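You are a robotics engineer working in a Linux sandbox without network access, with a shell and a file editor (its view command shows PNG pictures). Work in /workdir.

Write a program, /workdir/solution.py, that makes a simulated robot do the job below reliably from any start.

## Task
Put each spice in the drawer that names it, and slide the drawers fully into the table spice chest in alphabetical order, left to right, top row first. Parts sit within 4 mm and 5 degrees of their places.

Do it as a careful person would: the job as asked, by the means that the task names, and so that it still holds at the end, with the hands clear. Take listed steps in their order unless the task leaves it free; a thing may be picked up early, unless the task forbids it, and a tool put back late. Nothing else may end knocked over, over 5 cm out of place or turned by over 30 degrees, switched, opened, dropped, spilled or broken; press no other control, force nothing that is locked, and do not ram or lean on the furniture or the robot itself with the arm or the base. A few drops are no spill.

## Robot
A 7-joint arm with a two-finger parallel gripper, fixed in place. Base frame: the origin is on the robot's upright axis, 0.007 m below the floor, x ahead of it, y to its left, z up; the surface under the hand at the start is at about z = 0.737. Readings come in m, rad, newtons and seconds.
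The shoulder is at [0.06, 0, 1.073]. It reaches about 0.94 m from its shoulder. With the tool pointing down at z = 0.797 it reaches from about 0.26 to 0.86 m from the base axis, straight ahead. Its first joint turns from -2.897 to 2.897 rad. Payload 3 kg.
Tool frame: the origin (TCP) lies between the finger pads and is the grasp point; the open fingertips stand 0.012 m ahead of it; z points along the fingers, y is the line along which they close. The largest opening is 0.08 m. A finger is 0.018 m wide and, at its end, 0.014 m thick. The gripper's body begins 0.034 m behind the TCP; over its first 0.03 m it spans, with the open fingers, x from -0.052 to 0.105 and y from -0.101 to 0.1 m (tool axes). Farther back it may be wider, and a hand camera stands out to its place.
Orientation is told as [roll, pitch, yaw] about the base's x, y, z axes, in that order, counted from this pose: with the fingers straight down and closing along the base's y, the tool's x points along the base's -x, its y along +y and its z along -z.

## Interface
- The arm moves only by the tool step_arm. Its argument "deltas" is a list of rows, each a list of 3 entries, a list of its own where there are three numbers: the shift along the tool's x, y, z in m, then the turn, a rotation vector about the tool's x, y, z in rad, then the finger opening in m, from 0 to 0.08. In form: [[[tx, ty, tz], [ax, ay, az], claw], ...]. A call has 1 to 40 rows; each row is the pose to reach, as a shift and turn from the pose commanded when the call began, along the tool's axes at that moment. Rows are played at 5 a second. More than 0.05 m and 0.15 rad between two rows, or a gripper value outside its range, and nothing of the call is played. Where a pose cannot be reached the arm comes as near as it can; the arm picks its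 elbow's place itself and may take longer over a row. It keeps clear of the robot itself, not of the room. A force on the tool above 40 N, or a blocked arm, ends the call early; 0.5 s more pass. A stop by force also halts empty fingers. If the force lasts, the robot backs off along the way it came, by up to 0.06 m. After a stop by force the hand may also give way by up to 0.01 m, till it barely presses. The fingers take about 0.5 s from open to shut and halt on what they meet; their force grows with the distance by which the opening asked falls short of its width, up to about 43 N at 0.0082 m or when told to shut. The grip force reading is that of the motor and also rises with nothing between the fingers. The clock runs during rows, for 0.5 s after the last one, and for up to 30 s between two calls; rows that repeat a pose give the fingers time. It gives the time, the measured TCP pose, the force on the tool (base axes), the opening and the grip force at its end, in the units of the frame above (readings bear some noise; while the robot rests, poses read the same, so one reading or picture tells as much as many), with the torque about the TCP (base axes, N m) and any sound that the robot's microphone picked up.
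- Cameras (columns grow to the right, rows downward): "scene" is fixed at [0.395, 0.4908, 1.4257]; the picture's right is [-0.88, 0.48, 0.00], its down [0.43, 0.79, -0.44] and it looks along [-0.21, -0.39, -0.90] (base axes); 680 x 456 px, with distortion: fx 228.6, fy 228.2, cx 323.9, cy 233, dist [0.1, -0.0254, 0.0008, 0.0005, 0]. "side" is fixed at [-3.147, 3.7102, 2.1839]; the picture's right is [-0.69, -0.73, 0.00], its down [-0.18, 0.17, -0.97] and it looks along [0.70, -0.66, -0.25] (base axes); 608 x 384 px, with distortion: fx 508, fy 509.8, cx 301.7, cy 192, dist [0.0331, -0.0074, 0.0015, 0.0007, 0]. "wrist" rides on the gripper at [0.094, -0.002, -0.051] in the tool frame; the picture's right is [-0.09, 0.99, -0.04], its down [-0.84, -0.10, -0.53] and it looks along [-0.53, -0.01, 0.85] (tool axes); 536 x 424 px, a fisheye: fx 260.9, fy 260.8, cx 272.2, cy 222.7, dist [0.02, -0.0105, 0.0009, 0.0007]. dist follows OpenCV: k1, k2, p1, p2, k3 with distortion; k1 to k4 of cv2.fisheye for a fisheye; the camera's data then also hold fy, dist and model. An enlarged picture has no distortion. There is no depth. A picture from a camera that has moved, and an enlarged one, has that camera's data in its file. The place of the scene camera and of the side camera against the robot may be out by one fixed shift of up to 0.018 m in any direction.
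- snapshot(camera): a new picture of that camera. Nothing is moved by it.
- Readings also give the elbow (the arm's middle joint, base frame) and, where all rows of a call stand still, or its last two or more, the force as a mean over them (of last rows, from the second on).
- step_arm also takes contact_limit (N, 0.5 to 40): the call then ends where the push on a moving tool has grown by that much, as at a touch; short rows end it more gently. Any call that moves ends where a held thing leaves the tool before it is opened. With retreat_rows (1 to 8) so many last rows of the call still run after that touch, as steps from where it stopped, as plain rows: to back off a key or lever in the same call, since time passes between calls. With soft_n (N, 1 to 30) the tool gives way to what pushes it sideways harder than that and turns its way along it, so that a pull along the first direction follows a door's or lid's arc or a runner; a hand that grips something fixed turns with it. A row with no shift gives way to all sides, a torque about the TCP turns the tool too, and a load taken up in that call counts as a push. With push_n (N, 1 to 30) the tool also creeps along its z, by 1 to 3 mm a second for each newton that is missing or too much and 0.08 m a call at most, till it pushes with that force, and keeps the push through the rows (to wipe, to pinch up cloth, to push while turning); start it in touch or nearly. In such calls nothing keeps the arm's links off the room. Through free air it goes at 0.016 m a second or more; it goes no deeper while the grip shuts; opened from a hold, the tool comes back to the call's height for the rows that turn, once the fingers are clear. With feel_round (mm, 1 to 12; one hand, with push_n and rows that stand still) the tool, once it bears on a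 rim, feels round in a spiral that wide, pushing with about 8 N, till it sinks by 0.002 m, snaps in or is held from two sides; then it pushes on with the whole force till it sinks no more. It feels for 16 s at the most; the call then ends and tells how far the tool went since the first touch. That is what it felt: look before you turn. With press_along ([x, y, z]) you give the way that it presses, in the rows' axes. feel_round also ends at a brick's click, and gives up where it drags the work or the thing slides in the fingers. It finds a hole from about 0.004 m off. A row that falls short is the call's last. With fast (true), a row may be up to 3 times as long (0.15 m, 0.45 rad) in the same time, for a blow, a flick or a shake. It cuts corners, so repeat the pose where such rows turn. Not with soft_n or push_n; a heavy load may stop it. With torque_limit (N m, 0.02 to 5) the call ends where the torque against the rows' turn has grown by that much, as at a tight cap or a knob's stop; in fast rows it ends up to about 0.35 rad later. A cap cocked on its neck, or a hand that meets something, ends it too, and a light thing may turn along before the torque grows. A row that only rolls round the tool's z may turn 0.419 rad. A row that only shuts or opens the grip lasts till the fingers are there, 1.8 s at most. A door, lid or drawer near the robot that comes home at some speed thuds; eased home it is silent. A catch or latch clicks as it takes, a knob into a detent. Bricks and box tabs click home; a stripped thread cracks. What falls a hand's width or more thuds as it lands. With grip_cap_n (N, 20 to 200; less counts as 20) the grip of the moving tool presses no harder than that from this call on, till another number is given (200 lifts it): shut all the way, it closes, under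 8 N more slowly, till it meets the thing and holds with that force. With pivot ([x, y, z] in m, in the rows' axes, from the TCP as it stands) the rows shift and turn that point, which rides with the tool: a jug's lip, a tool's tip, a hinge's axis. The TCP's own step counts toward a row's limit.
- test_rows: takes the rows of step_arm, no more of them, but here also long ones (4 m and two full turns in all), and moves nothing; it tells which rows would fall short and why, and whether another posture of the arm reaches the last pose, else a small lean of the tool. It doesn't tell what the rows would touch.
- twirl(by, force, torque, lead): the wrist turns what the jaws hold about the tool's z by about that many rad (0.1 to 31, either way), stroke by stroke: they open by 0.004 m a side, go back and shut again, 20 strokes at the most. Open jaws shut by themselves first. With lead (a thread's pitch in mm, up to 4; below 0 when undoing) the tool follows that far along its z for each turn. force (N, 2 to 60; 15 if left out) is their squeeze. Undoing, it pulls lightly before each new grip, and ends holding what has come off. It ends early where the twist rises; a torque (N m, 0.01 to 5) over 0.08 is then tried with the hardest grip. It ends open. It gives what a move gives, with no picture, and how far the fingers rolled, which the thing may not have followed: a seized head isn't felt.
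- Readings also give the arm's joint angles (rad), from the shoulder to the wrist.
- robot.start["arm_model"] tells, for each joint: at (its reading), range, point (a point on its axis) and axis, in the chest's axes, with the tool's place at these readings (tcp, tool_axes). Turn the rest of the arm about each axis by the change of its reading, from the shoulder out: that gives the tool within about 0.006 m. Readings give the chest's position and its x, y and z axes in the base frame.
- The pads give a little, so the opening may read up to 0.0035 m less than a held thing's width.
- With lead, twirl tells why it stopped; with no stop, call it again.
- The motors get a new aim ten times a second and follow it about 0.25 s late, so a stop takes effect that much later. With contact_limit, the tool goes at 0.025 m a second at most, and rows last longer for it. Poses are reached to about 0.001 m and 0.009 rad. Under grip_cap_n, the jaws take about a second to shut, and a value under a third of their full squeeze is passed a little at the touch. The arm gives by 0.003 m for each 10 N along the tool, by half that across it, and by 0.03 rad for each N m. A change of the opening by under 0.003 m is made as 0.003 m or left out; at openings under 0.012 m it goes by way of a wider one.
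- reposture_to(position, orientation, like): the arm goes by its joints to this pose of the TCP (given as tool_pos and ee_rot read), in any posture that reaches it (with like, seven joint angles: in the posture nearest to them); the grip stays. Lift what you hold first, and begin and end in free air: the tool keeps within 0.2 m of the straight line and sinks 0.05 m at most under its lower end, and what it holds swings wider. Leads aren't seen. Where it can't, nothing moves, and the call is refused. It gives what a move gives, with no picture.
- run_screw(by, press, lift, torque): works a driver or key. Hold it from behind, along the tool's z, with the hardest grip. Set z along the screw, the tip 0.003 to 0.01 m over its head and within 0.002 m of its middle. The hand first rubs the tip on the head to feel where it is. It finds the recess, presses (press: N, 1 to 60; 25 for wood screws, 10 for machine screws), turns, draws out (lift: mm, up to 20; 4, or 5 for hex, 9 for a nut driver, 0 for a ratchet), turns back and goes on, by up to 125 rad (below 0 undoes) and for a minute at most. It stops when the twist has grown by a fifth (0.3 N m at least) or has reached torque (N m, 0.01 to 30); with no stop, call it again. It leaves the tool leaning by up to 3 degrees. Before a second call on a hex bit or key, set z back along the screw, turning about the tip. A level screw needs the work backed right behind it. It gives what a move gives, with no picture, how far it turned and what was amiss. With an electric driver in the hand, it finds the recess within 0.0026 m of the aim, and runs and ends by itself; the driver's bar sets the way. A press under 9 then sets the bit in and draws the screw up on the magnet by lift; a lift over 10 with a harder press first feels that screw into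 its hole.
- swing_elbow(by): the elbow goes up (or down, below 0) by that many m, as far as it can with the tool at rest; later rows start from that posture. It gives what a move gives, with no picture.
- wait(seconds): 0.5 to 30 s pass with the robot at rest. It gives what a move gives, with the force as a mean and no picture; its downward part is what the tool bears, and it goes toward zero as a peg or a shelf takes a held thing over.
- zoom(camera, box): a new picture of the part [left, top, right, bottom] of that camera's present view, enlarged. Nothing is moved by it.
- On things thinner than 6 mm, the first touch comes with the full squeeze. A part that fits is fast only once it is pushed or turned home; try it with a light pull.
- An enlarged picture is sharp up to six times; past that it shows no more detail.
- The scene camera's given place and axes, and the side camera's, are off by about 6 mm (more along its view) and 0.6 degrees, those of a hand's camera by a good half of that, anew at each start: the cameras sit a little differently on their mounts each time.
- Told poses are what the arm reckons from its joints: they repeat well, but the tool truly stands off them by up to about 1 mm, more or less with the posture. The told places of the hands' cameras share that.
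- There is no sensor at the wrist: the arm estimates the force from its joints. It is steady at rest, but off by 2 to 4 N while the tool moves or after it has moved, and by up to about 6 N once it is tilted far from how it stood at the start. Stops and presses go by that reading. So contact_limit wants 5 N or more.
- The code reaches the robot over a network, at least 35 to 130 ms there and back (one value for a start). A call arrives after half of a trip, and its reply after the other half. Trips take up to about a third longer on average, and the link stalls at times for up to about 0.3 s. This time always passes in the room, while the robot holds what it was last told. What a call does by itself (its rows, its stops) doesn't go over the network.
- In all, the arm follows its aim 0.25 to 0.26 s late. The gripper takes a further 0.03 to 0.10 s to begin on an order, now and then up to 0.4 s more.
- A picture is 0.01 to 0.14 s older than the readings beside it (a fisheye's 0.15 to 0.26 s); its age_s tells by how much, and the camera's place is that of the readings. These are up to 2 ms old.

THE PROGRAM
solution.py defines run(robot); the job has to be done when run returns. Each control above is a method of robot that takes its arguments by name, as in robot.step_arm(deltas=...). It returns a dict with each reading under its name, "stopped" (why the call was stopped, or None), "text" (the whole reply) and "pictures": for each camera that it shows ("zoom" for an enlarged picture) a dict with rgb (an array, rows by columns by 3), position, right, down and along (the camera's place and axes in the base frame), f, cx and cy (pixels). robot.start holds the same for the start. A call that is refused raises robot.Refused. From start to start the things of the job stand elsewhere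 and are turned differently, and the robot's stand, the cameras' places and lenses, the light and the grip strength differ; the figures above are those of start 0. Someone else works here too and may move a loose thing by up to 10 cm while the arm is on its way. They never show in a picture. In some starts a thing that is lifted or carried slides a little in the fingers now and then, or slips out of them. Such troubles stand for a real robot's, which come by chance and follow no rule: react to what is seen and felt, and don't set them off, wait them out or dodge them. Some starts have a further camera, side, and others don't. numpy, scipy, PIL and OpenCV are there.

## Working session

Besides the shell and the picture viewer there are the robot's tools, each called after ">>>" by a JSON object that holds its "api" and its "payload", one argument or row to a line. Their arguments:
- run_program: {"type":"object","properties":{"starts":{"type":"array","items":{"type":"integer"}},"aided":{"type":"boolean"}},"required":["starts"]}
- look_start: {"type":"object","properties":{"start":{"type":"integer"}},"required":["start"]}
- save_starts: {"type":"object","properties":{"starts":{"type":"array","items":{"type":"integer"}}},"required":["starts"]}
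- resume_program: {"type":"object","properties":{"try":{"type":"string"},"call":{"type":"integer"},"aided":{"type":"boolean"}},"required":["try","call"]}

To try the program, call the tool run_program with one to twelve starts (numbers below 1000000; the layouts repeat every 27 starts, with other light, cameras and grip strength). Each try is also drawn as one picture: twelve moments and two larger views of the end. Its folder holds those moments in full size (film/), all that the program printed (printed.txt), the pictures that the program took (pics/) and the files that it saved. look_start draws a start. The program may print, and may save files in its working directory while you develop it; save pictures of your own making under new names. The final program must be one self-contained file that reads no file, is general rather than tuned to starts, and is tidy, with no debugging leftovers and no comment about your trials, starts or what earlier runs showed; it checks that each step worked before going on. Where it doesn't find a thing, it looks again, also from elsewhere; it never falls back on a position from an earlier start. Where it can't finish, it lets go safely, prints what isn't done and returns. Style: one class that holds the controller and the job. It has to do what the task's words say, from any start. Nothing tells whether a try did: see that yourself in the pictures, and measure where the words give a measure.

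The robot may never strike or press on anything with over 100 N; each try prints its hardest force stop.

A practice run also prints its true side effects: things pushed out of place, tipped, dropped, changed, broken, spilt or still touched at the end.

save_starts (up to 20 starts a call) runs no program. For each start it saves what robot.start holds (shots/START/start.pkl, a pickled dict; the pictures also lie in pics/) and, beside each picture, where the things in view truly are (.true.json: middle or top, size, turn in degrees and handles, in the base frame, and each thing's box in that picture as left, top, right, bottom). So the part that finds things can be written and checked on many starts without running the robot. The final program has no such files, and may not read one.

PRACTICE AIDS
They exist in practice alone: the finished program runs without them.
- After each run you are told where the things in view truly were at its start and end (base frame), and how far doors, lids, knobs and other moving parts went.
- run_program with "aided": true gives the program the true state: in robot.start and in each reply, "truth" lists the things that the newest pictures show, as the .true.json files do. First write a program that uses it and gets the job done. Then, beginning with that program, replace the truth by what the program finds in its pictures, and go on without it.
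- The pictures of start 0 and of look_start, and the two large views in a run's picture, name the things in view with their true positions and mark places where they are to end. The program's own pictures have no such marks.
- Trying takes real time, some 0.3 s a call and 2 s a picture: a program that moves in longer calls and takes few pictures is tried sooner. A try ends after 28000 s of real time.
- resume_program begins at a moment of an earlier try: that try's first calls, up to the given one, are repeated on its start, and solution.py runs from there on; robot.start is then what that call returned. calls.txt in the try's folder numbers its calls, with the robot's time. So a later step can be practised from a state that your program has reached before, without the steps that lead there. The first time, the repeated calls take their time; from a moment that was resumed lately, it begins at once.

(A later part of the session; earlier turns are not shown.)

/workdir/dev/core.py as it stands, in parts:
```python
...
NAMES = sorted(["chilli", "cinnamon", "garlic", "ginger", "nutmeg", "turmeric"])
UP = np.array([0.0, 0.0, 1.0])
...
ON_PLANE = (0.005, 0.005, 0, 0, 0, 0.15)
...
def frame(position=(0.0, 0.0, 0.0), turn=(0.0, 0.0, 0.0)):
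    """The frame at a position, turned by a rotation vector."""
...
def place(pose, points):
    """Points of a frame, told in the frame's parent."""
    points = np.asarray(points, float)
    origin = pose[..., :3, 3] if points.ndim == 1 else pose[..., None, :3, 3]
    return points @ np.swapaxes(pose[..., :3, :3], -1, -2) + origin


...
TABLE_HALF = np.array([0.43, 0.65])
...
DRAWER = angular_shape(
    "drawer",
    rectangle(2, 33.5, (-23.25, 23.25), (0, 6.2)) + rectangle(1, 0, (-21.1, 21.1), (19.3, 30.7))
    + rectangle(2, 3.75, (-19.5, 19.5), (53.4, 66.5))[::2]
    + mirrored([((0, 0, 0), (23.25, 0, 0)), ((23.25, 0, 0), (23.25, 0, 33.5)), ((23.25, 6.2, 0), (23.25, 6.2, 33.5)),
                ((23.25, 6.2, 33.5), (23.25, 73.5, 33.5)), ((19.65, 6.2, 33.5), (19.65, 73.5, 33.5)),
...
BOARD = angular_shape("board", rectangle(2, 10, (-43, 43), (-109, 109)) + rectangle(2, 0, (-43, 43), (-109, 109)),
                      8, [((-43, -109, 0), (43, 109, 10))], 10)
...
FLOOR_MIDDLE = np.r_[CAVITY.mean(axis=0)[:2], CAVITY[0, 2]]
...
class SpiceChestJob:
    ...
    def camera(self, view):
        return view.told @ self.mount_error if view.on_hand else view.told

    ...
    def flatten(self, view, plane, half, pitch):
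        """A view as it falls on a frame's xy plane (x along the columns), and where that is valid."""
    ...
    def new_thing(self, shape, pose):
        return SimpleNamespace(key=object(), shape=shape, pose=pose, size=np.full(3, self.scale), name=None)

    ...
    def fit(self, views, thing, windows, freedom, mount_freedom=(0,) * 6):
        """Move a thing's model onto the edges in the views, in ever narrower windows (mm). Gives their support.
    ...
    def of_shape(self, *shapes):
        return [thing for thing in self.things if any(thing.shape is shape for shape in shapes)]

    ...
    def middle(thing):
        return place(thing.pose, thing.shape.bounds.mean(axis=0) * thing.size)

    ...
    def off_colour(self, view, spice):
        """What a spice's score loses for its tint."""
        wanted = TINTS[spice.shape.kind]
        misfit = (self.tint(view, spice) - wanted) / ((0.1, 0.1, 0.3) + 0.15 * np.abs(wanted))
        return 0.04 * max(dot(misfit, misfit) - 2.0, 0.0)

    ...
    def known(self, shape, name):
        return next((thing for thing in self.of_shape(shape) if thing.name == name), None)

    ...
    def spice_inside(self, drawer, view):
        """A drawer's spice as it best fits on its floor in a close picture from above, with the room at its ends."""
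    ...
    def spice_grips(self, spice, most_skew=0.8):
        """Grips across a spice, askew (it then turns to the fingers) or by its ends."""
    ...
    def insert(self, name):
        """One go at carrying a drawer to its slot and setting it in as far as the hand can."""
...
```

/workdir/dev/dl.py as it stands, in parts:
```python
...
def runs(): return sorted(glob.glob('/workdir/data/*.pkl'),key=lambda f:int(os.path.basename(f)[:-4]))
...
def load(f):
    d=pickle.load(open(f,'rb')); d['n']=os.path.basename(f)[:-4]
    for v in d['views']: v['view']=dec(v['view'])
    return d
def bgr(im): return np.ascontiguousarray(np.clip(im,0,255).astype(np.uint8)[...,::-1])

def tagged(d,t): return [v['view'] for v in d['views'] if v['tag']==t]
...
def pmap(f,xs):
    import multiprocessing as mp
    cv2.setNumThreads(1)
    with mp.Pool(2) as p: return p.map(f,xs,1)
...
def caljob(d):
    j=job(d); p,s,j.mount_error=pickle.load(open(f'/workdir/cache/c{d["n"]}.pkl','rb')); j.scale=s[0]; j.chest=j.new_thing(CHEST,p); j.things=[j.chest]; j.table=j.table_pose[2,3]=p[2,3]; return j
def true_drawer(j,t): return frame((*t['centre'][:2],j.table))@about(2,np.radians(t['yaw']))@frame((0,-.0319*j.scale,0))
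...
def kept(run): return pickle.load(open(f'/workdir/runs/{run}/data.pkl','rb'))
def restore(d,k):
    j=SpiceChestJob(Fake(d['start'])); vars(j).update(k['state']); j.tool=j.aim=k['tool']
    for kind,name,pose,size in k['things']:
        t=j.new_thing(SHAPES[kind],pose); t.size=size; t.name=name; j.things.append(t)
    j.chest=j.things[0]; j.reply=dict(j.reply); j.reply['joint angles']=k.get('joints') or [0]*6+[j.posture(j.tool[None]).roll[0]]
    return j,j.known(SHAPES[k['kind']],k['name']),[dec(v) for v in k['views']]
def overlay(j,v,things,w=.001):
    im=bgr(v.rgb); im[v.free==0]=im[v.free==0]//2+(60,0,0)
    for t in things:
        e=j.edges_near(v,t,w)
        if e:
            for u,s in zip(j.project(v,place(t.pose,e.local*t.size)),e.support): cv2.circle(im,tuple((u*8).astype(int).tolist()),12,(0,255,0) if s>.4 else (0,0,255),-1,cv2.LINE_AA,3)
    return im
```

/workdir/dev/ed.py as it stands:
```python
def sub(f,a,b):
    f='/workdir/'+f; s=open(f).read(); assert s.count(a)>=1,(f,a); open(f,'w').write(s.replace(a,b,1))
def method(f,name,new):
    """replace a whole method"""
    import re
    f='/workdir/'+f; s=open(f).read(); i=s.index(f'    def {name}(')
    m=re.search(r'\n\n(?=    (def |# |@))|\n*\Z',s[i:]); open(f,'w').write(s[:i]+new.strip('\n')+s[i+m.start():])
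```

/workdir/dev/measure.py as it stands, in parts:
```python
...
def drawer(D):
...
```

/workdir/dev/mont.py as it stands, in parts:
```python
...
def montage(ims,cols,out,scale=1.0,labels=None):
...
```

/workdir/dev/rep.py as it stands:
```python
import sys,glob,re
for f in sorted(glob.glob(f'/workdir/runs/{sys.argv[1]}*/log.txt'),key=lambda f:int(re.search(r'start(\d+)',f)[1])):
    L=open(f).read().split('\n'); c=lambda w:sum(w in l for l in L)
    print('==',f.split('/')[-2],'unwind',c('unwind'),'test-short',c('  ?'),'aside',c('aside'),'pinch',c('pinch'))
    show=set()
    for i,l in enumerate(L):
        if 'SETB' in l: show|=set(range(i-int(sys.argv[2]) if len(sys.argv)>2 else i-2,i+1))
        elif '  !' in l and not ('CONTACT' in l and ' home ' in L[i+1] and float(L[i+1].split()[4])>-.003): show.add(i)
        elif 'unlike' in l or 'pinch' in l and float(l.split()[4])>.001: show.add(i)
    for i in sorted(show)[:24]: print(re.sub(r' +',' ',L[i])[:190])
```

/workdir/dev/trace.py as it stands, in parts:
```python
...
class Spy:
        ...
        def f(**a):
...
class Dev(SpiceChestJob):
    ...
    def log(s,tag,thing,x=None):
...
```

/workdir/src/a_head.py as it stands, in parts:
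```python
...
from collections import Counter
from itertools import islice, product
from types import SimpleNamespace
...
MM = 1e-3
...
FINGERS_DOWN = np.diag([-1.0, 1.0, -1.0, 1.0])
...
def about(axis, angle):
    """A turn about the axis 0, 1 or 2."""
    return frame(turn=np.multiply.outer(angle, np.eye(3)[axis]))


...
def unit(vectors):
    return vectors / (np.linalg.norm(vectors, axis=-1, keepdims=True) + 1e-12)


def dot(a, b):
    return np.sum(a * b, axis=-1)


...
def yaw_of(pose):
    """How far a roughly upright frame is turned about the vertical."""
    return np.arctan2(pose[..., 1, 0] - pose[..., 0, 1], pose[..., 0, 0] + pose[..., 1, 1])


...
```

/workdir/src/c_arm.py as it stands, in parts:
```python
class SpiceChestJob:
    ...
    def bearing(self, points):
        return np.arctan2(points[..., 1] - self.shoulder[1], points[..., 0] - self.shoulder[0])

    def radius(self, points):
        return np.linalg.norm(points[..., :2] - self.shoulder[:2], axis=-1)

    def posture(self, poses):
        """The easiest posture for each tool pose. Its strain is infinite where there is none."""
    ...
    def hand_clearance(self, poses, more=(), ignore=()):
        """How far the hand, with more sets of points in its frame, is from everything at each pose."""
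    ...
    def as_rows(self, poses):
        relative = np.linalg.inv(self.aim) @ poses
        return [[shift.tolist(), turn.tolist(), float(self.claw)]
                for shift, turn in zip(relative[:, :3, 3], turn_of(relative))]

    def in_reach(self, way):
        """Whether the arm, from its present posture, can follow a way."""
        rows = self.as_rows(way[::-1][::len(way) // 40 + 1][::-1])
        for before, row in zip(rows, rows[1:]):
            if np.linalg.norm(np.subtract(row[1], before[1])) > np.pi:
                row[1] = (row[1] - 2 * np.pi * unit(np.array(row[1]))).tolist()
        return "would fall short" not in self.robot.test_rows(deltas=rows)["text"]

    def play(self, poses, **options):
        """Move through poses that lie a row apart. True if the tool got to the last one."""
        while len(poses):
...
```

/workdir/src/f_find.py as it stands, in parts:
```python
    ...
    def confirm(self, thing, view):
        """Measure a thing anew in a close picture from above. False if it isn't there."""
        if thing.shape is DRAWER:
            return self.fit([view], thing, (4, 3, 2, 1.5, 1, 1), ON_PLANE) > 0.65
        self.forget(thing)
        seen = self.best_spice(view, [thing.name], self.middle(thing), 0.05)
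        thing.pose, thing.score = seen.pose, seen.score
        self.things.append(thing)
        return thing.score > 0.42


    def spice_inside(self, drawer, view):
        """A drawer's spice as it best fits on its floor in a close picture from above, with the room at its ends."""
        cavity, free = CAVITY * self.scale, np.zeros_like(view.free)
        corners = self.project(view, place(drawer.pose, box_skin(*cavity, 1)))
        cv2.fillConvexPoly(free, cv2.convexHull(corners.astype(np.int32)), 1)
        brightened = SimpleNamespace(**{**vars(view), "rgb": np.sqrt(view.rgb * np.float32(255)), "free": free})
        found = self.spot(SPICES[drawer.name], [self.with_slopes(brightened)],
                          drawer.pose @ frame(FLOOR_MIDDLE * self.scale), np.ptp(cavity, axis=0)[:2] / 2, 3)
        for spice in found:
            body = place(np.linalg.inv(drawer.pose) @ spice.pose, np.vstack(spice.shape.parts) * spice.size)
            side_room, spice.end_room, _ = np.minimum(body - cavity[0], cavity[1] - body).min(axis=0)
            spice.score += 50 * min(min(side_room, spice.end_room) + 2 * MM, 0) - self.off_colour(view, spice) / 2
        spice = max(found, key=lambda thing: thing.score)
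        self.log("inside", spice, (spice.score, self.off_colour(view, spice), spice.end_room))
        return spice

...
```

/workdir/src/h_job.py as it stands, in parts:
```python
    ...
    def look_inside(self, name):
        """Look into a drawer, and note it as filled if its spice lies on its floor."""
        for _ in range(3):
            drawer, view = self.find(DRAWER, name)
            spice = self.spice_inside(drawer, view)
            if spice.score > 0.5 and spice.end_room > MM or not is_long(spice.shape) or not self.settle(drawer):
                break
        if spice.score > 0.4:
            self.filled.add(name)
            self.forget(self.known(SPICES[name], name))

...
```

>>> {"api": "run_program", "payload": {
  "starts": [16,17,18,19,20,21],
  "aided": true
}}

```text
start 16: the program ran to its end; ended at 827 s after 473 calls; force stops 0; side effects: none; picture: runs/017_start16/film.png
truly, at the start (base frame, m): chilli spice drawer middle [0.546, 0.534, 0.744], turned -152.0 degrees; dried chilli middle [0.733, 0.37, 0.744], turned -90.0 degrees; cinnamon spice drawer middle [0.517, 0.287, 0.744], turned 162.0 degrees; cinnamon bundle middle [0.792, -0.158, 0.746], turned 49.0 degrees; garlic spice drawer middle [0.619, 0.397, 0.744], turned 26.0 degrees; small garlic bulb middle [0.543, 0.206, 0.74], turned -94.0 degrees; ginger spice drawer middle [0.492, -0.16, 0.744], turned -78.0 degrees; ginger root middle [0.821, 0.351, 0.734], turned -43.0 degrees; nutmeg spice drawer middle [0.618, -0.099, 0.744], turned -34.0 degrees; large nutmeg middle [0.645, 0.553, 0.736], turned -158.0 degrees; turmeric spice drawer middle [0.46, 0.089, 0.744], turned -143.0 degrees; turmeric finger middle [0.711, -0.289, 0.734], turned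 131.0 degrees; table spice chest middle [0.725, 0.119, 0.788], turned -140.0 degrees
truly, at the end (base frame, m): chilli spice drawer middle [0.762, 0.163, 0.82], turned -140.0 degrees; cinnamon spice drawer middle [0.719, 0.127, 0.82], turned -140.0 degrees; garlic spice drawer middle [0.675, 0.09, 0.82], turned -140.0 degrees; ginger spice drawer middle [0.762, 0.163, 0.777], turned -140.0 degrees; nutmeg spice drawer middle [0.719, 0.127, 0.777], turned -140.0 degrees; turmeric spice drawer middle [0.675, 0.091, 0.777], turned -140.0 degrees; table spice chest middle [0.725, 0.119, 0.788], turned -140.0 degrees
cpu 127

start 17: the program ran to its end; ended at 847 s after 501 calls; force stops 0; side effects: none; picture: runs/017_start17/film.png
truly, at the start (base frame, m): chilli spice drawer middle [0.544, 0.126, 0.738], turned 134.0 degrees; dried chilli middle [0.757, 0.288, 0.738], turned 63.0 degrees; cinnamon spice drawer middle [0.458, -0.206, 0.738], turned -50.0 degrees; cinnamon bundle middle [0.851, -0.217, 0.74], turned -31.0 degrees; garlic spice drawer middle [0.497, 0.267, 0.738], turned -105.0 degrees; small garlic bulb middle [0.748, -0.161, 0.734], turned 156.0 degrees; ginger spice drawer middle [0.491, -0.387, 0.738], turned -110.0 degrees; ginger root middle [0.657, 0.212, 0.729], turned 126.0 degrees; nutmeg spice drawer middle [0.661, -0.208, 0.738], turned 30.0 degrees; large nutmeg middle [0.828, 0.195, 0.73], turned -132.0 degrees; turmeric spice drawer middle [0.492, 0.445, 0.738], turned 58.0 degrees; turmeric finger middle [0.516, -0.012, 0.728], turned -60.0 degrees
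truly, at the end (base frame, m): chilli spice drawer middle [0.746, 0.105, 0.813], turned -104.0 degrees; cinnamon spice drawer middle [0.732, 0.051, 0.813], turned -104.0 degrees; garlic spice drawer middle [0.719, -0.003, 0.813], turned -104.0 degrees; ginger spice drawer middle [0.746, 0.105, 0.77], turned -104.0 degrees; nutmeg spice drawer middle [0.732, 0.05, 0.77], turned -104.0 degrees; turmeric spice drawer middle [0.719, -0.004, 0.77], turned -104.0 degrees; table spice chest middle [0.742, 0.048, 0.782], turned -104.0 degrees
cpu 88

start 18: the program ran to its end; ended at 836 s after 506 calls; force stops 0; side effects: none; picture: runs/017_start18/film.png
truly, at the start (base frame, m): chilli spice drawer middle [0.613, -0.202, 0.755], turned -83.0 degrees; dried chilli middle [0.744, 0.468, 0.754], turned 123.0 degrees; cinnamon spice drawer middle [0.605, -0.111, 0.755], turned -77.0 degrees; cinnamon bundle middle [0.633, 0.071, 0.747], turned -35.0 degrees; garlic spice drawer middle [0.487, 0.364, 0.755], turned 85.0 degrees; small garlic bulb middle [0.842, 0.041, 0.748], turned -137.0 degrees; ginger spice drawer middle [0.485, 0.109, 0.755], turned -153.0 degrees; ginger root middle [0.542, 0.612, 0.745], turned -141.0 degrees; nutmeg spice drawer middle [0.536, 0.528, 0.755], turned 88.0 degrees; large nutmeg middle [0.649, 0.596, 0.747], turned 99.0 degrees; turmeric spice drawer middle [0.531, 0.28, 0.755], turned 148.0 degrees; turmeric finger middle [0.622, 0.161, 0.745], turned 141.0 degrees
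truly, at the end (base frame, m): chilli spice drawer middle [0.707, 0.241, 0.833], turned -81.0 degrees; cinnamon spice drawer middle [0.716, 0.182, 0.833], turned -81.0 degrees; garlic spice drawer middle [0.725, 0.125, 0.833], turned -81.0 degrees; ginger spice drawer middle [0.707, 0.241, 0.788], turned -81.0 degrees; nutmeg spice drawer middle [0.716, 0.183, 0.788], turned -81.0 degrees; turmeric spice drawer middle [0.725, 0.125, 0.788], turned -81.0 degrees; table spice chest middle [0.727, 0.184, 0.8], turned -81.0 degrees
cpu 88

start 19: the program ran to its end; ended at 993 s after 653 calls; force stops 0; side effects: none; picture: runs/017_start19/film.png
truly, at the start (base frame, m): chilli spice drawer middle [0.602, -0.116, 0.739], turned -112.0 degrees; dried chilli middle [0.712, 0.317, 0.738], turned 142.0 degrees; cinnamon spice drawer middle [0.564, -0.256, 0.739], turned 27.0 degrees; cinnamon bundle middle [0.821, -0.134, 0.731], turned -163.0 degrees; garlic spice drawer middle [0.565, 0.378, 0.739], turned 88.0 degrees; small garlic bulb middle [0.58, -0.015, 0.734], turned -169.0 degrees; ginger spice drawer middle [0.592, 0.135, 0.739], turned 101.0 degrees; ginger root middle [0.823, 0.181, 0.729], turned -49.0 degrees; nutmeg spice drawer middle [0.66, -0.44, 0.739], turned -87.0 degrees; large nutmeg middle [0.645, 0.026, 0.731], turned 42.0 degrees; turmeric spice drawer middle [0.462, 0.2, 0.739], turned -91.0 degrees; turmeric finger middle [0.744, -0.354, 0.729], turned -80.0 degrees
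truly, at the end (base frame, m): chilli spice drawer middle [0.712, 0.086, 0.815], turned -72.0 degrees; cinnamon spice drawer middle [0.73, 0.031, 0.815], turned -72.0 degrees; garlic spice drawer middle [0.748, -0.023, 0.815], turned -72.0 degrees; ginger spice drawer middle [0.712, 0.085, 0.771], turned -72.0 degrees; nutmeg spice drawer middle [0.73, 0.03, 0.771], turned -72.0 degrees; turmeric spice drawer middle [0.748, -0.024, 0.771], turned -72.0 degrees; table spice chest middle [0.74, 0.034, 0.783], turned -72.0 degrees
nutmeg: the spice does not show in its drawer
nutmeg: the nutmeg is nowhere to be seen
nutmeg: the arm did not get there
cpu 130

start 20: the program ran to its end; ended at 893 s after 564 calls; force stops 0; side effects: none; picture: runs/017_start20/film.png
truly, at the start (base frame, m): chilli spice drawer middle [0.59, -0.331, 0.747], turned -104.0 degrees; dried chilli middle [0.774, 0.325, 0.748], turned -167.0 degrees; cinnamon spice drawer middle [0.595, -0.221, 0.747], turned 84.0 degrees; cinnamon bundle middle [0.798, -0.19, 0.745], turned 69.0 degrees; garlic spice drawer middle [0.46, 0.494, 0.747], turned 127.0 degrees; small garlic bulb middle [0.712, -0.35, 0.743], turned -34.0 degrees; ginger spice drawer middle [0.507, 0.3, 0.747], turned 20.0 degrees; ginger root middle [0.845, 0.387, 0.738], turned 45.0 degrees; nutmeg spice drawer middle [0.617, 0.139, 0.747], turned 178.0 degrees; large nutmeg middle [0.823, 0.205, 0.74], turned 105.0 degrees; turmeric spice drawer middle [0.512, -0.02, 0.747], turned 159.0 degrees; turmeric finger middle [0.573, -0.413, 0.738], turned 122.0 degrees; beech spice board middle [0.73, -0.204, 0.736], turned -66.0 degrees; table spice chest middle [0.731, 0.04, 0.791], turned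 -89.0 degrees
truly, at the end (base frame, m): chilli spice drawer middle [0.722, 0.096, 0.822], turned -89.0 degrees; cinnamon spice drawer middle [0.723, 0.04, 0.822], turned -89.0 degrees; garlic spice drawer middle [0.723, -0.016, 0.822], turned -89.0 degrees; ginger spice drawer middle [0.722, 0.096, 0.779], turned -89.0 degrees; ginger root middle [0.884, 0.376, 0.738], turned 58.0 degrees; nutmeg spice drawer middle [0.723, 0.039, 0.779], turned -89.0 degrees; turmeric spice drawer middle [0.723, -0.016, 0.779], turned -89.0 degrees; table spice chest middle [0.733, 0.04, 0.791], turned -89.0 degrees
ginger: the fingers did not take it
ginger: there is no way to take hold of it
ginger: there is no way to take hold of it
ginger: there is no way to take hold of it
ginger: there is no way to take hold of it
ginger: there is no way to take hold of it
ginger: there is no way to take hold of it
Not done: fill the ginger drawer
cpu 118

start 21: the program ran to its end; ended at 896 s after 545 calls; force stops 0; side effects: none; picture: runs/017_start21/film.png
truly, at the start (base frame, m): chilli spice drawer middle [0.405, 0.274, 0.747], turned 66.0 degrees; dried chilli middle [0.769, 0.317, 0.748], turned -137.0 degrees; cinnamon spice drawer middle [0.49, 0.089, 0.747], turned 99.0 degrees; cinnamon bundle middle [0.613, -0.28, 0.74], turned 95.0 degrees; garlic spice drawer middle [0.495, -0.167, 0.747], turned -23.0 degrees; small garlic bulb middle [0.498, -0.317, 0.743], turned 146.0 degrees; ginger spice drawer middle [0.678, -0.388, 0.747], turned -87.0 degrees; ginger root middle [0.826, 0.422, 0.738], turned 104.0 degrees; nutmeg spice drawer middle [0.513, 0.544, 0.747], turned 1.0 degrees; large nutmeg middle [0.644, 0.508, 0.74], turned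 -56.0 degrees; turmeric spice drawer middle [0.614, 0.211, 0.747], turned 106.0 degrees; turmeric finger middle [0.804, -0.215, 0.738], turned -7.0 degrees; table spice chest middle [0.695, 0.075, 0.79], turned -137.0 degrees
truly, at the end (base frame, m): chilli spice drawer middle [0.728, 0.12, 0.821], turned -137.0 degrees; cinnamon spice drawer middle [0.688, 0.083, 0.821], turned -137.0 degrees; garlic spice drawer middle [0.647, 0.045, 0.821], turned -137.0 degrees; ginger spice drawer middle [0.728, 0.119, 0.779], turned -137.0 degrees; nutmeg spice drawer middle [0.688, 0.083, 0.779], turned -137.0 degrees; turmeric spice drawer middle [0.648, 0.046, 0.779], turned -137.0 degrees; table spice chest middle [0.695, 0.075, 0.79], turned -137.0 degrees
ginger: the arm did not get there
nutmeg: it slipped out of the fingers
cpu 141
```

```bash
cd /workdir && python dev/rep.py 017 4; echo; grep -n "nutmeg" runs/017_start19/log.txt | cut -c1-170 | head -30
```

```text
== 017_start16 unwind 2 test-short 0 aside 0 pinch 2
== 017_start17 unwind 8 test-short 0 aside 0 pinch 0
== 017_start18 unwind 8 test-short 0 aside 1 pinch 0
== 017_start19 unwind 8 test-short 20 aside 1 pinch 0
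190 grip nutmeg [0.0234, 0.0251] err[ 0.7 -0.3 -0.8] yaw1.5 tilt2.9/0 age0 
194 refit nutmeg D 0.8278 err[-1.5 -0.2 0.3] yaw-0.4 tilt0.0/0 age0 
196 release nutmeg None err[ 0.1 -0. -2.1] yaw1.7 tilt2.7/0 age0 
201 inside None [0.2653, 0.0669, 0.0213] err[-0.6 -3.6 0.9] yaw105.7 tilt0.0/0 age0 
201 SETBACK the spice does not show in its drawer
205 inside None [0.3359, 0.0807, 0.023] err[-2.8 -3.9 0.9] yaw102.7 tilt0.0/0 age0 
293 SETBACK the nutmeg is nowhere to be seen
439 unlike [ 0.76 -0.03 -0.6 2.32 0.12 0.89 0.22] [0.984, -0.035, -0.822, 2.32, 0.105, 0.887, 0.225]
461 ! step_arm stopped in row 9: CONTACT 0.0482 [] [-0.4 0.3 -0.6] [ 0.14 0.77 0.52 2.03 -0.75 0.53 -2.64]
512 unlike [ 0.76 -0.03 -0.6 2.32 0.12 0.89 0.21] [0.935, -0.031, -0.773, 2.318, 0.11, 0.888, 0.22]
545 ? row 24 (row 24: joint 5, 7 at its end (1 is at the shoulder); short by 0.008 m and 5.253 rad; another posture of [-0.2 1. -0.6 1.6 1.4 0.7 1.4]
546 ? row 23 (row 23: joint 5, 6 at its end (1 is at the shoulder); short by 0.008 m and 4.974 rad; another posture of [-0.2 1. -0.6 1.6 1.4 0.7 1.4]
547 ? row 33 (row 33: joint 5, 6 at its end (1 is at the shoulder); short by 0.005 m and 4.992 rad; another posture of [-0.2 1. -0.6 1.6 1.4 0.7 1.4]
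548 ? row 24 (row 24: joint 5, 6 at its end (1 is at the shoulder); short by 0.008 m and 4.974 rad; another posture of [-0.2 1. -0.6 1.6 1.4 0.7 1.4]
548 SETBACK the arm did not get there
578 ! step_arm stopped in row 4: CONTACT 0.0482 [] [-1. -0.4 -0.2] [-0.3 0.6 0.34 2.31 0.41 -0.13 -0.79]
== 017_start20 unwind 10 test-short 0 aside 2 pinch 0
161 inside None [0.7005, 0.0, 0.0181] err[ 0.7 1.2 -0.7] yaw165.1 tilt0.0/0 age0 
168 aside ginger cost5.2+2.8 lean0.56 q7 -2.3 r0.86 w37 out0 err[0.5 0.1 0. ] yaw-1.3 tilt0.0/0 age0 
171 hover ginger 0.7582 err[ 0.8 0.2 -0.8] yaw-1.0 tilt2.4/0 age0 
174 grip ginger [0.0, 0.0371] err[-19.6 35.2 0.3] yaw-14.0 tilt2.4/0 age0 
175 SETBACK the fingers did not take it
183 SETBACK there is no way to take hold of it
191 SETBACK there is no way to take hold of it
199 SETBACK there is no way to take hold of it
207 SETBACK there is no way to take hold of it
215 SETBACK there is no way to take hold of it
223 SETBACK there is no way to take hold of it
== 017_start21 unwind 4 test-short 20 aside 1 pinch 0
189 ? row 24 (row 24: joint 2, 7 at its end (1 is at the shoulder); short by 0.015 m and 5.794 rad; another posture of [ 0.5 1.3 0. 0.9 -0.4 0.4 -2.6]
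190 ? row 28 (row 28: joint 2, 7 at its end (1 is at the shoulder); short by 0.014 m and 5.707 rad; another posture of [ 0.5 1.3 0. 0.9 -0.4 0.4 -2.6]
191 ? row 26 (row 26: joint 2, 7 at its end (1 is at the shoulder); short by 0.017 m and 5.777 rad; another posture of [ 0.5 1.3 0. 0.9 -0.4 0.4 -2.6]
192 ? row 27 (row 27: joint 2, 7 at its end (1 is at the shoulder); short by 0.014 m and 5.69 rad; another posture of [ 0.5 1.3 0. 0.9 -0.4 0.4 -2.6]
192 SETBACK the arm did not get there
272 unlike [ 0.98 -0.02 -0.62 2.32 0.03 0.89 0.33] [1.162, -0.023, -0.805, 2.316, 0.028, 0.887, 0.328]
374 unlike [ 0.96 -0.03 -0.61 2.32 -0. 0.89 0.33] [1.11, -0.037, -0.759, 2.316, -0.009, 0.883, 0.337]
455 shelve nutmeg D cost1.3+1.5 lean0.40 q7 1.7 r0.69 w46 out45 err[0.9 0.4 0.3] yaw-0.5 tilt0.0/0 age0 
458 hover nutmeg D 0.7867 err[0.6 0.2 0.3] yaw-0.4 tilt0.0/0 age0 
461 grip nutmeg D [0.0464, 0.0462] err[0.6 0.2 0.3] yaw-0.4 tilt0.0/0 age0 
462 ! step_arm stopped in row 6: the held thing left the tool 0.0 [] [-1. 0.7 0.3] [0.85 0.78 0.01 1.78 0.75 0.38 1.74]
462 SETBACK it slipped out of the fingers

26:184 fill nutmeg  cost2.6+0.8 lean0.32 q7 -0.2 r0.59 w25 out0 err[ 0.5 -0.7  1. ] yaw-0.7 tilt0.0/0 age0 
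27:187 hover nutmeg  0.8512 err[ 0.7 -0.3 -0.8] yaw1.5 tilt2.9/0 age0 
28:190 grip nutmeg  [0.0234, 0.0251] err[ 0.7 -0.3 -0.8] yaw1.5 tilt2.9/0 age0 
29:194 refit nutmeg D 0.8278 err[-1.5 -0.2  0.3] yaw-0.4 tilt0.0/0 age0 
30:196 release nutmeg  None err[ 0.1 -0.  -2.1] yaw1.7 tilt2.7/0 age0 
34:293 SETBACK the nutmeg is nowhere to be seen
123:520 shelve nutmeg D cost1.4+1.2 lean0.50 q7 1.7 r0.72 w48 out41 err[-0.7 -0.7  0.3] yaw-0.3 tilt0.0/0 age0 
124:524 hover nutmeg D 0.7247 err[-0.5 -0.4  0.3] yaw-0.3 tilt0.0/0 age0 
125:527 grip nutmeg D [0.0482, 0.0481] err[-0.5 -0.4  0.3] yaw-0.3 tilt0.0/0 age0 
153:565 shelve nutmeg D cost0.8+2.0 lean0.40 q7 -0.0 r0.56 w48 out52 err[-0.2 -0.3  1.5] yaw-0.4 tilt0.1/0 age0 
154:568 hover nutmeg D 0.5035 err[ 0.  -1.9  1.5] yaw0.0 tilt0.1/0 age0 
155:571 grip nutmeg D [0.0482, 0.0481] err[ 0.  -1.9  1.5] yaw0.0 tilt0.1/0 age0 
156:575 refit nutmeg D 0.8253 err[-0.2 -0.8  0.6] yaw0.2 tilt0.1/0 age0 
159:580 refit nutmeg D 0.8749 err[-0.2 -0.1  0.6] yaw0.2 tilt0.1/0 age0 
161:584 in nutmeg D 0.0516 err[-1.2 -0.1  0.1] yaw0.0 tilt4.8/5 age0 [-0.9  0.3 -0.6]
167:591 refit nutmeg D 0.8404 err[-1.   0.3 -0.5] yaw0.0 tilt4.9/5 age0 
169:595 home nutmeg D -0.0015 err[ -1.2 -52.1   3. ] yaw0.0 tilt4.9/0 age0 [-5.2 -0.5 -0.3]
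176:607 refit nutmeg D 0.867 err[-0.7  0.4  0.6] yaw-0.0 tilt0.0/0 age0 
190:636 refit nutmeg D 0.8741 err[-0.9  0.7  0.4] yaw0.1 tilt0.0/0 age0 
201:651 refit nutmeg D 0.8292 err[-0.7  0.1  0.7] yaw0.1 tilt0.0/0 age0 
```

```bash
cd /workdir && cat dev/inside.py; grep -n "inside" runs/017_start19/log.txt | cut -c1-120; python dev/inside.py 017_start19:201,205,297
```

```text
from dl import *
ims=[];L=[]
for a in sys.argv[1:]:
    run,ns=a.split(':'); ns=[int(n) for n in ns.split(',')]
    d=kept(run)
    for k in d['kept']:
        if k['tag']=='inside' and k['n'] in ns:
            j,_,V=restore(d,k); t=j.new_thing(SHAPES[k['kind']],k['pose'])
            ims.append(overlay(j,V[0],[t])[70:-70,70:-70]); L.append(f"{k['n']} {k['kind']}")
montage(ims,4,'view/a.png',0.75,L)
6:112 inside None  [0.783, 0.0, 0.0074] err[-0.4 -4.8  2.4] yaw0.1 tilt0.0/9 age0 
13:137 inside None  [0.7204, 0.0, 0.0045] err[0.  0.1 0.5] yaw-0.5 tilt0.0/0 age0 
19:158 inside None  [0.7141, 0.0, 0.0197] err[0.3 0.6 0.3] yaw-67.4 tilt0.0/0 age0 
25:180 inside None  [0.5709, 0.1073, 0.011] err[0.7 0.5 0.6] yaw0.0 tilt0.0/0 age0 
31:201 inside None  [0.2653, 0.0669, 0.0213] err[-0.6 -3.6  0.9] yaw105.7 tilt0.0/0 age0 
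33:205 inside None  [0.3359, 0.0807, 0.023] err[-2.8 -3.9  0.9] yaw102.7 tilt0.0/0 age0 
35:297 inside None  [0.4522, 0.0603, 0.0212] err[1.8 0.4 0.9] yaw-13.9 tilt0.0/0 age0 
41:319 inside None  [0.778, 0.1185, 0.0102] err[-0.  -0.2  0.4] yaw0.5 tilt0.0/0 age0 
```

View /workdir/view/a.png

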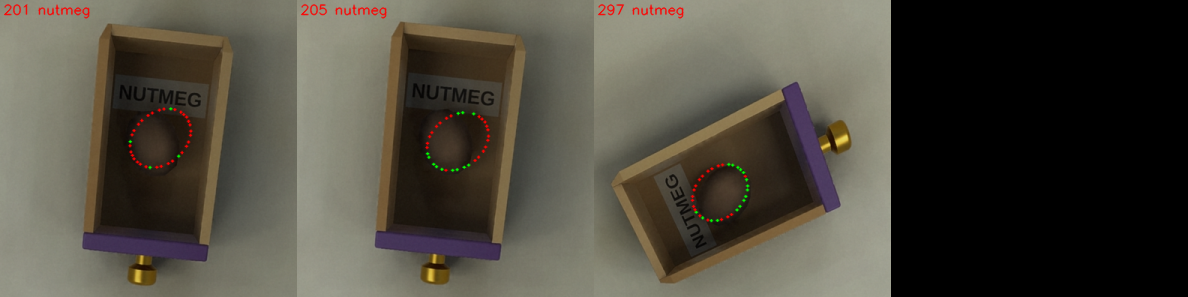

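```bash
cd /workdir && cat dev/t_in.py; cat dev/mont.py; ls cache | head -5; python - <<'EOF'
import sys; sys.path.insert(0,'dev')
from dl import *
d=load('data/3.pkl'); print(Counter(v['tag'] for v in d['views']))
EOF
```

```text
from dl import *
def test(j,dr,v,name):
    out=[]
    floor=dr.pose@frame(FLOOR_MIDDLE*j.scale)
    for gam,sh in ((1,1),(.5,1),(.5,.6)):
        free=np.zeros_like(v.free)
        cv2.fillConvexPoly(free,cv2.convexHull(j.project(v,place(dr.pose,box_skin(*CAVITY*j.scale,1))).astype(np.int32)),1)
        rgb=cv2.resize((255*(v.rgb/255.)**gam).astype(np.float32),None,fx=sh,fy=sh,interpolation=cv2.INTER_AREA)
        w=j.with_slopes(SimpleNamespace(**{**vars(v),'rgb':rgb,'focal':v.focal*sh,'middle':(v.middle+.5)*sh-.5,'free':cv2.resize(free&v.free,None,fx=sh,fy=sh,interpolation=cv2.INTER_NEAREST)}))
        sp=SPICES[name]
        F=j.spot(sp,[w],floor,np.ptp(CAVITY,axis=0)[:2]*j.scale/2,3)
        for t in F:
            t.over=box_distance(place(np.linalg.inv(dr.pose)@t.pose,np.vstack(sp.parts)*t.size)[:,:2],*(CAVITY*j.scale)[:,:2]).max()
            t.score-=max(t.over-.002,0)*50
        t=max(F,key=lambda t:t.score); out.append(t.score)
    return out
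def emp(f):
    d=load(f); j=caljob(d); out=[]
    for name in NAMES:
        v=[v for v in d['views'] if v['tag']==f'top:{name} spice drawer'][0]
        dr=j.new_thing(DRAWER,true_drawer(j,v['truth'][v['tag'][4:]])); j.things=[j.chest,dr]
        out.append(test(j,dr,v['view'],name))
    return out
def ful(run):
    d=kept(run); out=[]
    for k in d['kept']:
        if k['tag']=='inside' and k['n']<260:
            j,_,V=restore(d,k); out.append((k['kind'],test(j,j.known(DRAWER,k['kind']),V[0],k['kind'])))
    return out
if __name__=='__main__':
    np.set_printoptions(precision=2)
    E=np.array(pmap(emp,runs()[::2])); F=sum(pmap(ful,sys.argv[1:]),[])
    for i,n in enumerate(NAMES): print(n,'empty max',E[:,i].max(0),'filled',*np.sort(np.array([s for k,s in F if k==n]),axis=0).T[:,:4])
import sys,cv2,numpy as np
def montage(ims,cols,out,scale=1.0,labels=None):
    ims=[cv2.resize(i,None,fx=scale,fy=scale,interpolation=cv2.INTER_AREA if scale<1 else cv2.INTER_CUBIC) if scale!=1 else i.copy() for i in ims]
    ims=[i if i.ndim==3 else np.dstack([i]*3) for i in ims]
    h=max(i.shape[0] for i in ims);w=max(i.shape[1] for i in ims)
    rows=(len(ims)+cols-1)//cols
    M=np.zeros((rows*h,cols*w,3),np.uint8)
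    for k,i in enumerate(ims):
        i=np.ascontiguousarray(i)
        if labels is not None: cv2.putText(i,str(labels[k]),(3,14),0,0.45,(0,0,255),1,cv2.LINE_AA)
        M[k//cols*h:k//cols*h+i.shape[0],k%cols*w:k%cols*w+i.shape[1]]=i
    cv2.imwrite(out,M)
if __name__=='__main__':
    out,cols,scale=sys.argv[1],int(sys.argv[2]),float(sys.argv[3])
    montage([cv2.imread(f) for f in sys.argv[4:]],cols,out,scale,[f[-28:] for f in sys.argv[4:]])
c0.pkl
c1.pkl
c10.pkl
c11.pkl
c12.pkl
Counter({'survey': 9, 'chest': 7, 'table': 2, 'top:turmeric finger': 1, 'hover:turmeric finger': 1, 'top:turmeric spice drawer': 1, 'hover:turmeric spice drawer': 1, 'top:cinnamon bundle': 1, 'hover:cinnamon bundle': 1, 'top:small garlic bulb': 1, 'hover:small garlic bulb': 1, 'top:chilli spice drawer': 1, 'hover:chilli spice drawer': 1, 'top:cinnamon spice drawer': 1, 'hover:cinnamon spice drawer': 1, 'top:large nutmeg': 1, 'hover:large nutmeg': 1, 'top:ginger spice drawer': 1, 'hover:ginger spice drawer': 1, 'top:dried chilli': 1, 'hover:dried chilli': 1, 'top:garlic spice drawer': 1, 'hover:garlic spice drawer': 1, 'top:ginger root': 1, 'hover:ginger root': 1, 'top:nutmeg spice drawer': 1, 'hover:nutmeg spice drawer': 1})
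```

```bash
cd /workdir && cat > dev/t_nut.py <<'EOF'
from dl import *
name='nutmeg'
def flat(j,dr,v):
    pl=dr.pose@frame(FLOOR_MIDDLE*j.scale+.009*UP)
    im,_=j.flatten(v,pl,np.array([.024,.039])*j.scale,.0005*j.scale); return im
def emp(f):
    d=load(f); j=caljob(d)
    v=[v for v in d['views'] if v['tag']==f'top:{name} spice drawer'][0]
    dr=j.new_thing(DRAWER,true_drawer(j,v['truth'][v['tag'][4:]])); return flat(j,dr,v['view'])
def ful(run):
    d=kept(run); out=[]
    for k in d['kept']:
        if k['tag']=='inside' and k['kind']==name:
            j,_,V=restore(d,k); out.append(flat(j,j.known(DRAWER,name),V[0]))
    return out
if __name__=='__main__':
    E=pmap(emp,runs()); F=sum(pmap(ful,sys.argv[1:]),[])
    pickle.dump((E,F),open('/workdir/cache/nut.pkl','wb'))
    g=lambda im:bgr(im*110/np.median(im[20:90,15:-15]))
    montage([g(i) for i in F[:36]]+[g(i) for i in E[:24]],12,'/workdir/view/a.png',1); print(len(F))
EOF
python dev/t_nut.py $(cd runs; ls -d 014_* 015_* 016_* 017_*)
```

```text
30
```

View /workdir/view/a.png

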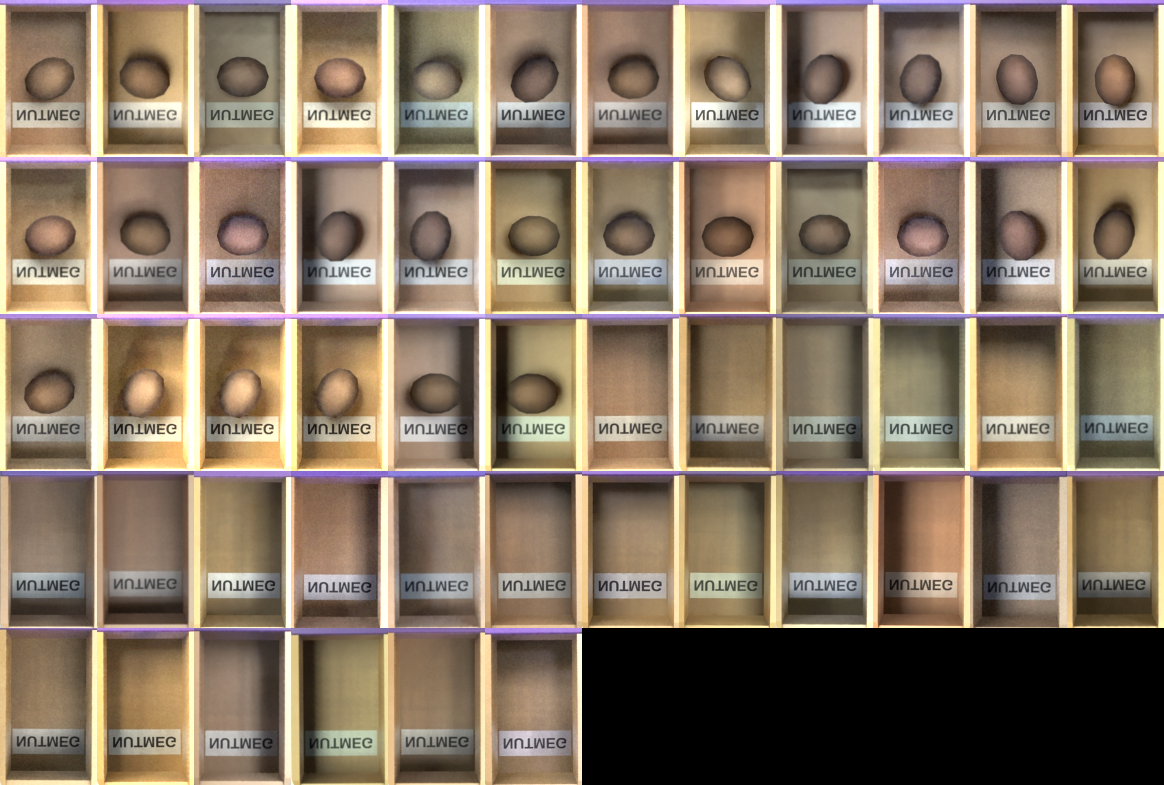

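```bash
cd /workdir && cat > dev/t_nut.py <<'EOF'
from dl import *
def flat(j,dr,v):
    pl=dr.pose@frame(FLOOR_MIDDLE*j.scale)
    im,_=j.flatten(v,pl,np.array([.024,.039])*j.scale,.0005*j.scale); return im,place(np.linalg.inv(pl),j.camera(v)[:3,3])
def emp(f):
    d=load(f); j=caljob(d); out=[]
    for name in NAMES:
        v=[v for v in d['views'] if v['tag']==f'top:{name} spice drawer'][0]
        dr=j.new_thing(DRAWER,true_drawer(j,v['truth'][v['tag'][4:]])); j.things=[j.chest,dr]; j.log=lambda *a:0
        j.fit([v['view']],dr,(3,2,1.5,1,1),ON_PLANE); dr.name=name
        tops=[j.flatten(w,j.table_pose,TABLE_HALF-.1,.02) for w in tagged(d,'survey')]; j.white=np.log(np.median(np.vstack([i[m] for i,m in tops]),axis=0)+8.)
        out.append((name,d['n'],*flat(j,dr,v['view']),j.spice_inside(dr,v['view']).score))
    return out
def ful(run):
    d=kept(run); out=[]
    for k in d['kept']:
        if k['tag']=='inside':
            j,_,V=restore(d,k); j.log=lambda *a:0; dr=j.known(DRAWER,k['kind']); out.append((k['kind'],run,*flat(j,dr,V[0]),j.spice_inside(dr,V[0]).score))
    return out
if __name__=='__main__':
    E=sum(pmap(emp,runs()),[]); F=sum(pmap(ful,sys.argv[1:]),[])
    pickle.dump((E,F),open('/workdir/cache/nut.pkl','wb'))
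EOF
python dev/t_nut.py $(cd runs; ls -d 015_* 016_* 017_*); cat > dev/t6.py <<'EOF'
from dl import *
np.set_printoptions(precision=3)
E,F=pickle.load(open('/workdir/cache/nut.pkl','rb'))
def m(im,s,cx,cy):
    L=np.log(im+12.)[cy:-cy,cx:-cx]
    r=np.linalg.norm(ndimage.gaussian_filter(L,(s,s,0),order=(1,1,0)),axis=2)*s*s
    return np.sqrt((r**2).mean())*10
print(np.percentile([np.abs(e[3][:2]/e[3][2]) for e in E+F],[50,90,99,100],axis=0))
for par in((4,12,14),(6,12,14),(4,16,20),(6,16,20),(8,14,16)):
    print(par)
    for n in NAMES:
        e=np.sort([m(x[2],*par) for x in E if x[0]==n]); f=np.sort([m(x[2],*par) for x in F if x[0]==n])
        print('  ',n,e[[len(e)//2,-2,-1]],f[[0,1,len(f)//2]])
for n in NAMES:
    e=np.sort([x[4] for x in E if x[0]==n]); f=np.sort([x[4] for x in F if x[0]==n]); print('  ',n,e[[len(e)//2,-2,-1]],f[[0,1,2,3,len(f)//2]])
EOF
python dev/t6.py
```

```text
[[0.005 0.036]
 [0.025 0.054]
 [0.046 0.084]
 [0.127 0.151]]
(4, 12, 14)
   chilli [0.196 0.22  0.222] [0.383 0.395 0.53 ]
   cinnamon [0.103 0.123 0.125] [0.267 0.277 0.334]
   garlic [0.163 0.206 0.206] [0.325 0.359 0.452]
   ginger [0.138 0.16  0.164] [0.437 0.462 0.548]
   nutmeg [0.136 0.158 0.169] [0.289 0.294 0.416]
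   turmeric [0.119 0.139 0.14 ] [0.329 0.345 0.398]
(6, 12, 14)
   chilli [0.128 0.161 0.172] [0.418 0.472 0.591]
   cinnamon [0.106 0.146 0.148] [0.306 0.307 0.382]
   garlic [0.139 0.183 0.227] [0.362 0.406 0.54 ]
   ginger [0.112 0.147 0.156] [0.455 0.497 0.609]
   nutmeg [0.13  0.165 0.172] [0.4   0.401 0.482]
   turmeric [0.118 0.158 0.167] [0.389 0.4   0.472]
(4, 16, 20)
   chilli [0.238 0.267 0.268] [0.427 0.436 0.582]
   cinnamon [0.076 0.1   0.105] [0.213 0.219 0.288]
   garlic [0.157 0.197 0.207] [0.28  0.382 0.486]
   ginger [0.113 0.127 0.131] [0.48  0.485 0.581]
   nutmeg [0.119 0.142 0.143] [0.307 0.312 0.445]
   turmeric [0.087 0.098 0.106] [0.357 0.367 0.423]
(6, 16, 20)
   chilli [0.144 0.167 0.178] [0.44  0.481 0.626]
   cinnamon [0.074 0.127 0.135] [0.201 0.218 0.297]
   garlic [0.112 0.15  0.19 ] [0.314 0.418 0.549]
   ginger [0.072 0.106 0.112] [0.49  0.497 0.654]
   nutmeg [0.113 0.133 0.143] [0.434 0.435 0.513]
   turmeric [0.08  0.103 0.104] [0.404 0.407 0.475]
(8, 14, 16)
   chilli [0.112 0.156 0.177] [0.446 0.504 0.585]
   cinnamon [0.1   0.176 0.182] [0.249 0.277 0.358]
   garlic [0.115 0.205 0.242] [0.371 0.481 0.62 ]
   ginger [0.076 0.155 0.157] [0.432 0.484 0.599]
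   nutmeg [0.114 0.145 0.19 ] [0.431 0.445 0.512]
   turmeric [0.105 0.153 0.172] [0.397 0.413 0.506]
   chilli [-0.047  0.112  0.144] [0.507 0.693 0.766 0.783 0.81 ]
   cinnamon [0.139 0.274 0.329] [0.548 0.558 0.594 0.694 0.799]
   garlic [0.106 0.214 0.245] [0.48  0.523 0.551 0.587 0.628]
   ginger [0.121 0.216 0.248] [0.497 0.499 0.504 0.513 0.571]
   nutmeg [0.27  0.373 0.41 ] [0.265 0.336 0.452 0.514 0.849]
   turmeric [0.012 0.232 0.247] [0.514 0.549 0.629 0.69  0.746]
```

```bash
cd /workdir && cat > /tmp/e.py <<'EOF'
import sys; sys.path.insert(0,'dev')
from ed import *
sub('src/f_find.py','''        return thing.score > 0.42


''','''        return thing.score > 0.42

    def clutter(self, drawer, view):
        """How much shading on a drawer's floor does not run along its walls. An empty floor shows little."""
        floor = drawer.pose @ frame(FLOOR_MIDDLE * self.scale)
        image, _ = self.flatten(view, floor, np.array([18, 32]) * MM * self.scale, 0.5 * MM * self.scale)
        slanting = 720 * ndimage.gaussian_filter(np.log(image + 12.0), (6, 6, 0), order=(1, 1, 0))
        return np.sqrt(dot(slanting, slanting).mean())

''')
sub('src/f_find.py','(spice.score, self.off_colour(view, spice), spice.end_room)','(spice.score, self.clutter(drawer, view), spice.end_room)')
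sub('src/h_job.py','        if spice.score > 0.4:\n','        if spice.score + self.clutter(drawer, view) > 0.9:\n')
method('src/c_arm.py','in_reach','''
    def in_reach(self, way):
        """Whether the arm, from its present posture, can follow a way as far as rows can tell its turn."""
        rows = self.as_rows(way[::-1][::len(way) // 40 + 1][::-1])
        for before, row in zip(rows, rows[1:]):
            if np.linalg.norm(np.subtract(row[1], before[1])) > np.pi:
                row[1] = (row[1] - 2 * np.pi * unit(np.array(row[1]))).tolist()
        rows = list(takewhile(lambda row: np.linalg.norm(row[1]) < 4.6, rows))
        return "would fall short" not in self.robot.test_rows(deltas=rows)["text"]
''')
sub('src/a_head.py','islice, product','islice, product, takewhile')
EOF
python /tmp/e.py; dev/build.sh dev/trace.py; cat > dev/t7.py <<'EOF'
from dl import *
np.set_printoptions(precision=3)
d=kept('017_start20'); k=[k for k in d['kept'] if k['n']==171][0]
j,t,V=restore(d,k)
print(j.hand_length,j.hand_offset,j.upper_arm,j.forearm,j.table,j.radius(j.middle(t)),np.degrees(j.bearing(j.middle(t))),np.degrees(np.arctan2(t.pose[1,1],t.pose[0,1])))
for tilt in (0,.2,.4,.6,.7,.8,.9):
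    r=np.arange(.7,1.05,.005)
    for flip in (0,1):
        P=frame(np.stack([r+j.shoulder[0],0*r,0*r+j.table+.016],1))@about(1,-tilt)@about(2,np.pi*flip)@FINGERS_DOWN
        po=j.posture(P); ok=np.isfinite(po.strain); j2=j.things; j.things=[]; hc=j.hand_clearance(P[:1]); j.things=j2
        print(tilt,flip,r[ok].max(),hc,end=' | ')
    print()
G=j.spice_grips(t)
for g in G[:12]: print(round(g.cost,2),round(g.width*1000),round(g.opening*1000),np.degrees(yaw_of(g.pose@FINGERS_DOWN)).round(),np.arccos(-g.pose[2,2]).round(2),place(np.linalg.inv(t.pose),g.pose[:3,3])*1000)
print(len(G)); print([(b.shape.kind,place(np.linalg.inv(b.pose),j.middle(t))) for b in j.of_shape(BOARD)], place(np.linalg.inv(j.table_pose),j.middle(t)))
ims=[overlay(j,V[0],[t])]+[cv2.imread(f) for f in sorted(glob.glob('/workdir/runs/017_start20/pics/1[67]*.png'))][-4:]
montage(ims,3,'/workdir/view/a.png',.8)
EOF
python dev/t7.py
```

```text
0.20698629000000002 0.08806957497551769 0.3265625361243999 0.39269985994395257 0.7304323953064119 0.876002025136209 26.277681791960696 134.02667055661198
0 0 0.795 [0.05] | 0 1 0.795 [0.05] | 
0.2 0 0.8300000000000001 [0.039] | 0.2 1 0.8300000000000001 [0.045] | 
0.4 0 0.8550000000000001 [0.017] | 0.4 1 0.8550000000000001 [0.036] | 
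0.6 0 0.8750000000000001 [-0.006] | 0.6 1 0.8750000000000001 [0.022] | 
0.7 0 0.8800000000000001 [-0.017] | 0.7 1 0.8800000000000001 [0.016] | 
0.8 0 0.8800000000000001 [-0.027] | 0.8 1 0.8800000000000001 [0.009] | 
0.9 0 0.8800000000000001 [-0.037] | 0.9 1 0.8800000000000001 [0.002] | 
5.4 37 61 179.0 0.56 [-10.405  11.752  16.434]
5.76 38 62 179.0 0.64 [-10.716  11.447  16.298]
6.0 37 47 179.0 0.56 [-10.405  11.752  16.434]
6.36 38 48 179.0 0.64 [-10.716  11.447  16.298]
4
[('board', array([0.076, 0.043, 0.007])), ('board', array([0.347, 0.495, 0.007]))] [0.164 0.343 0.007]
```

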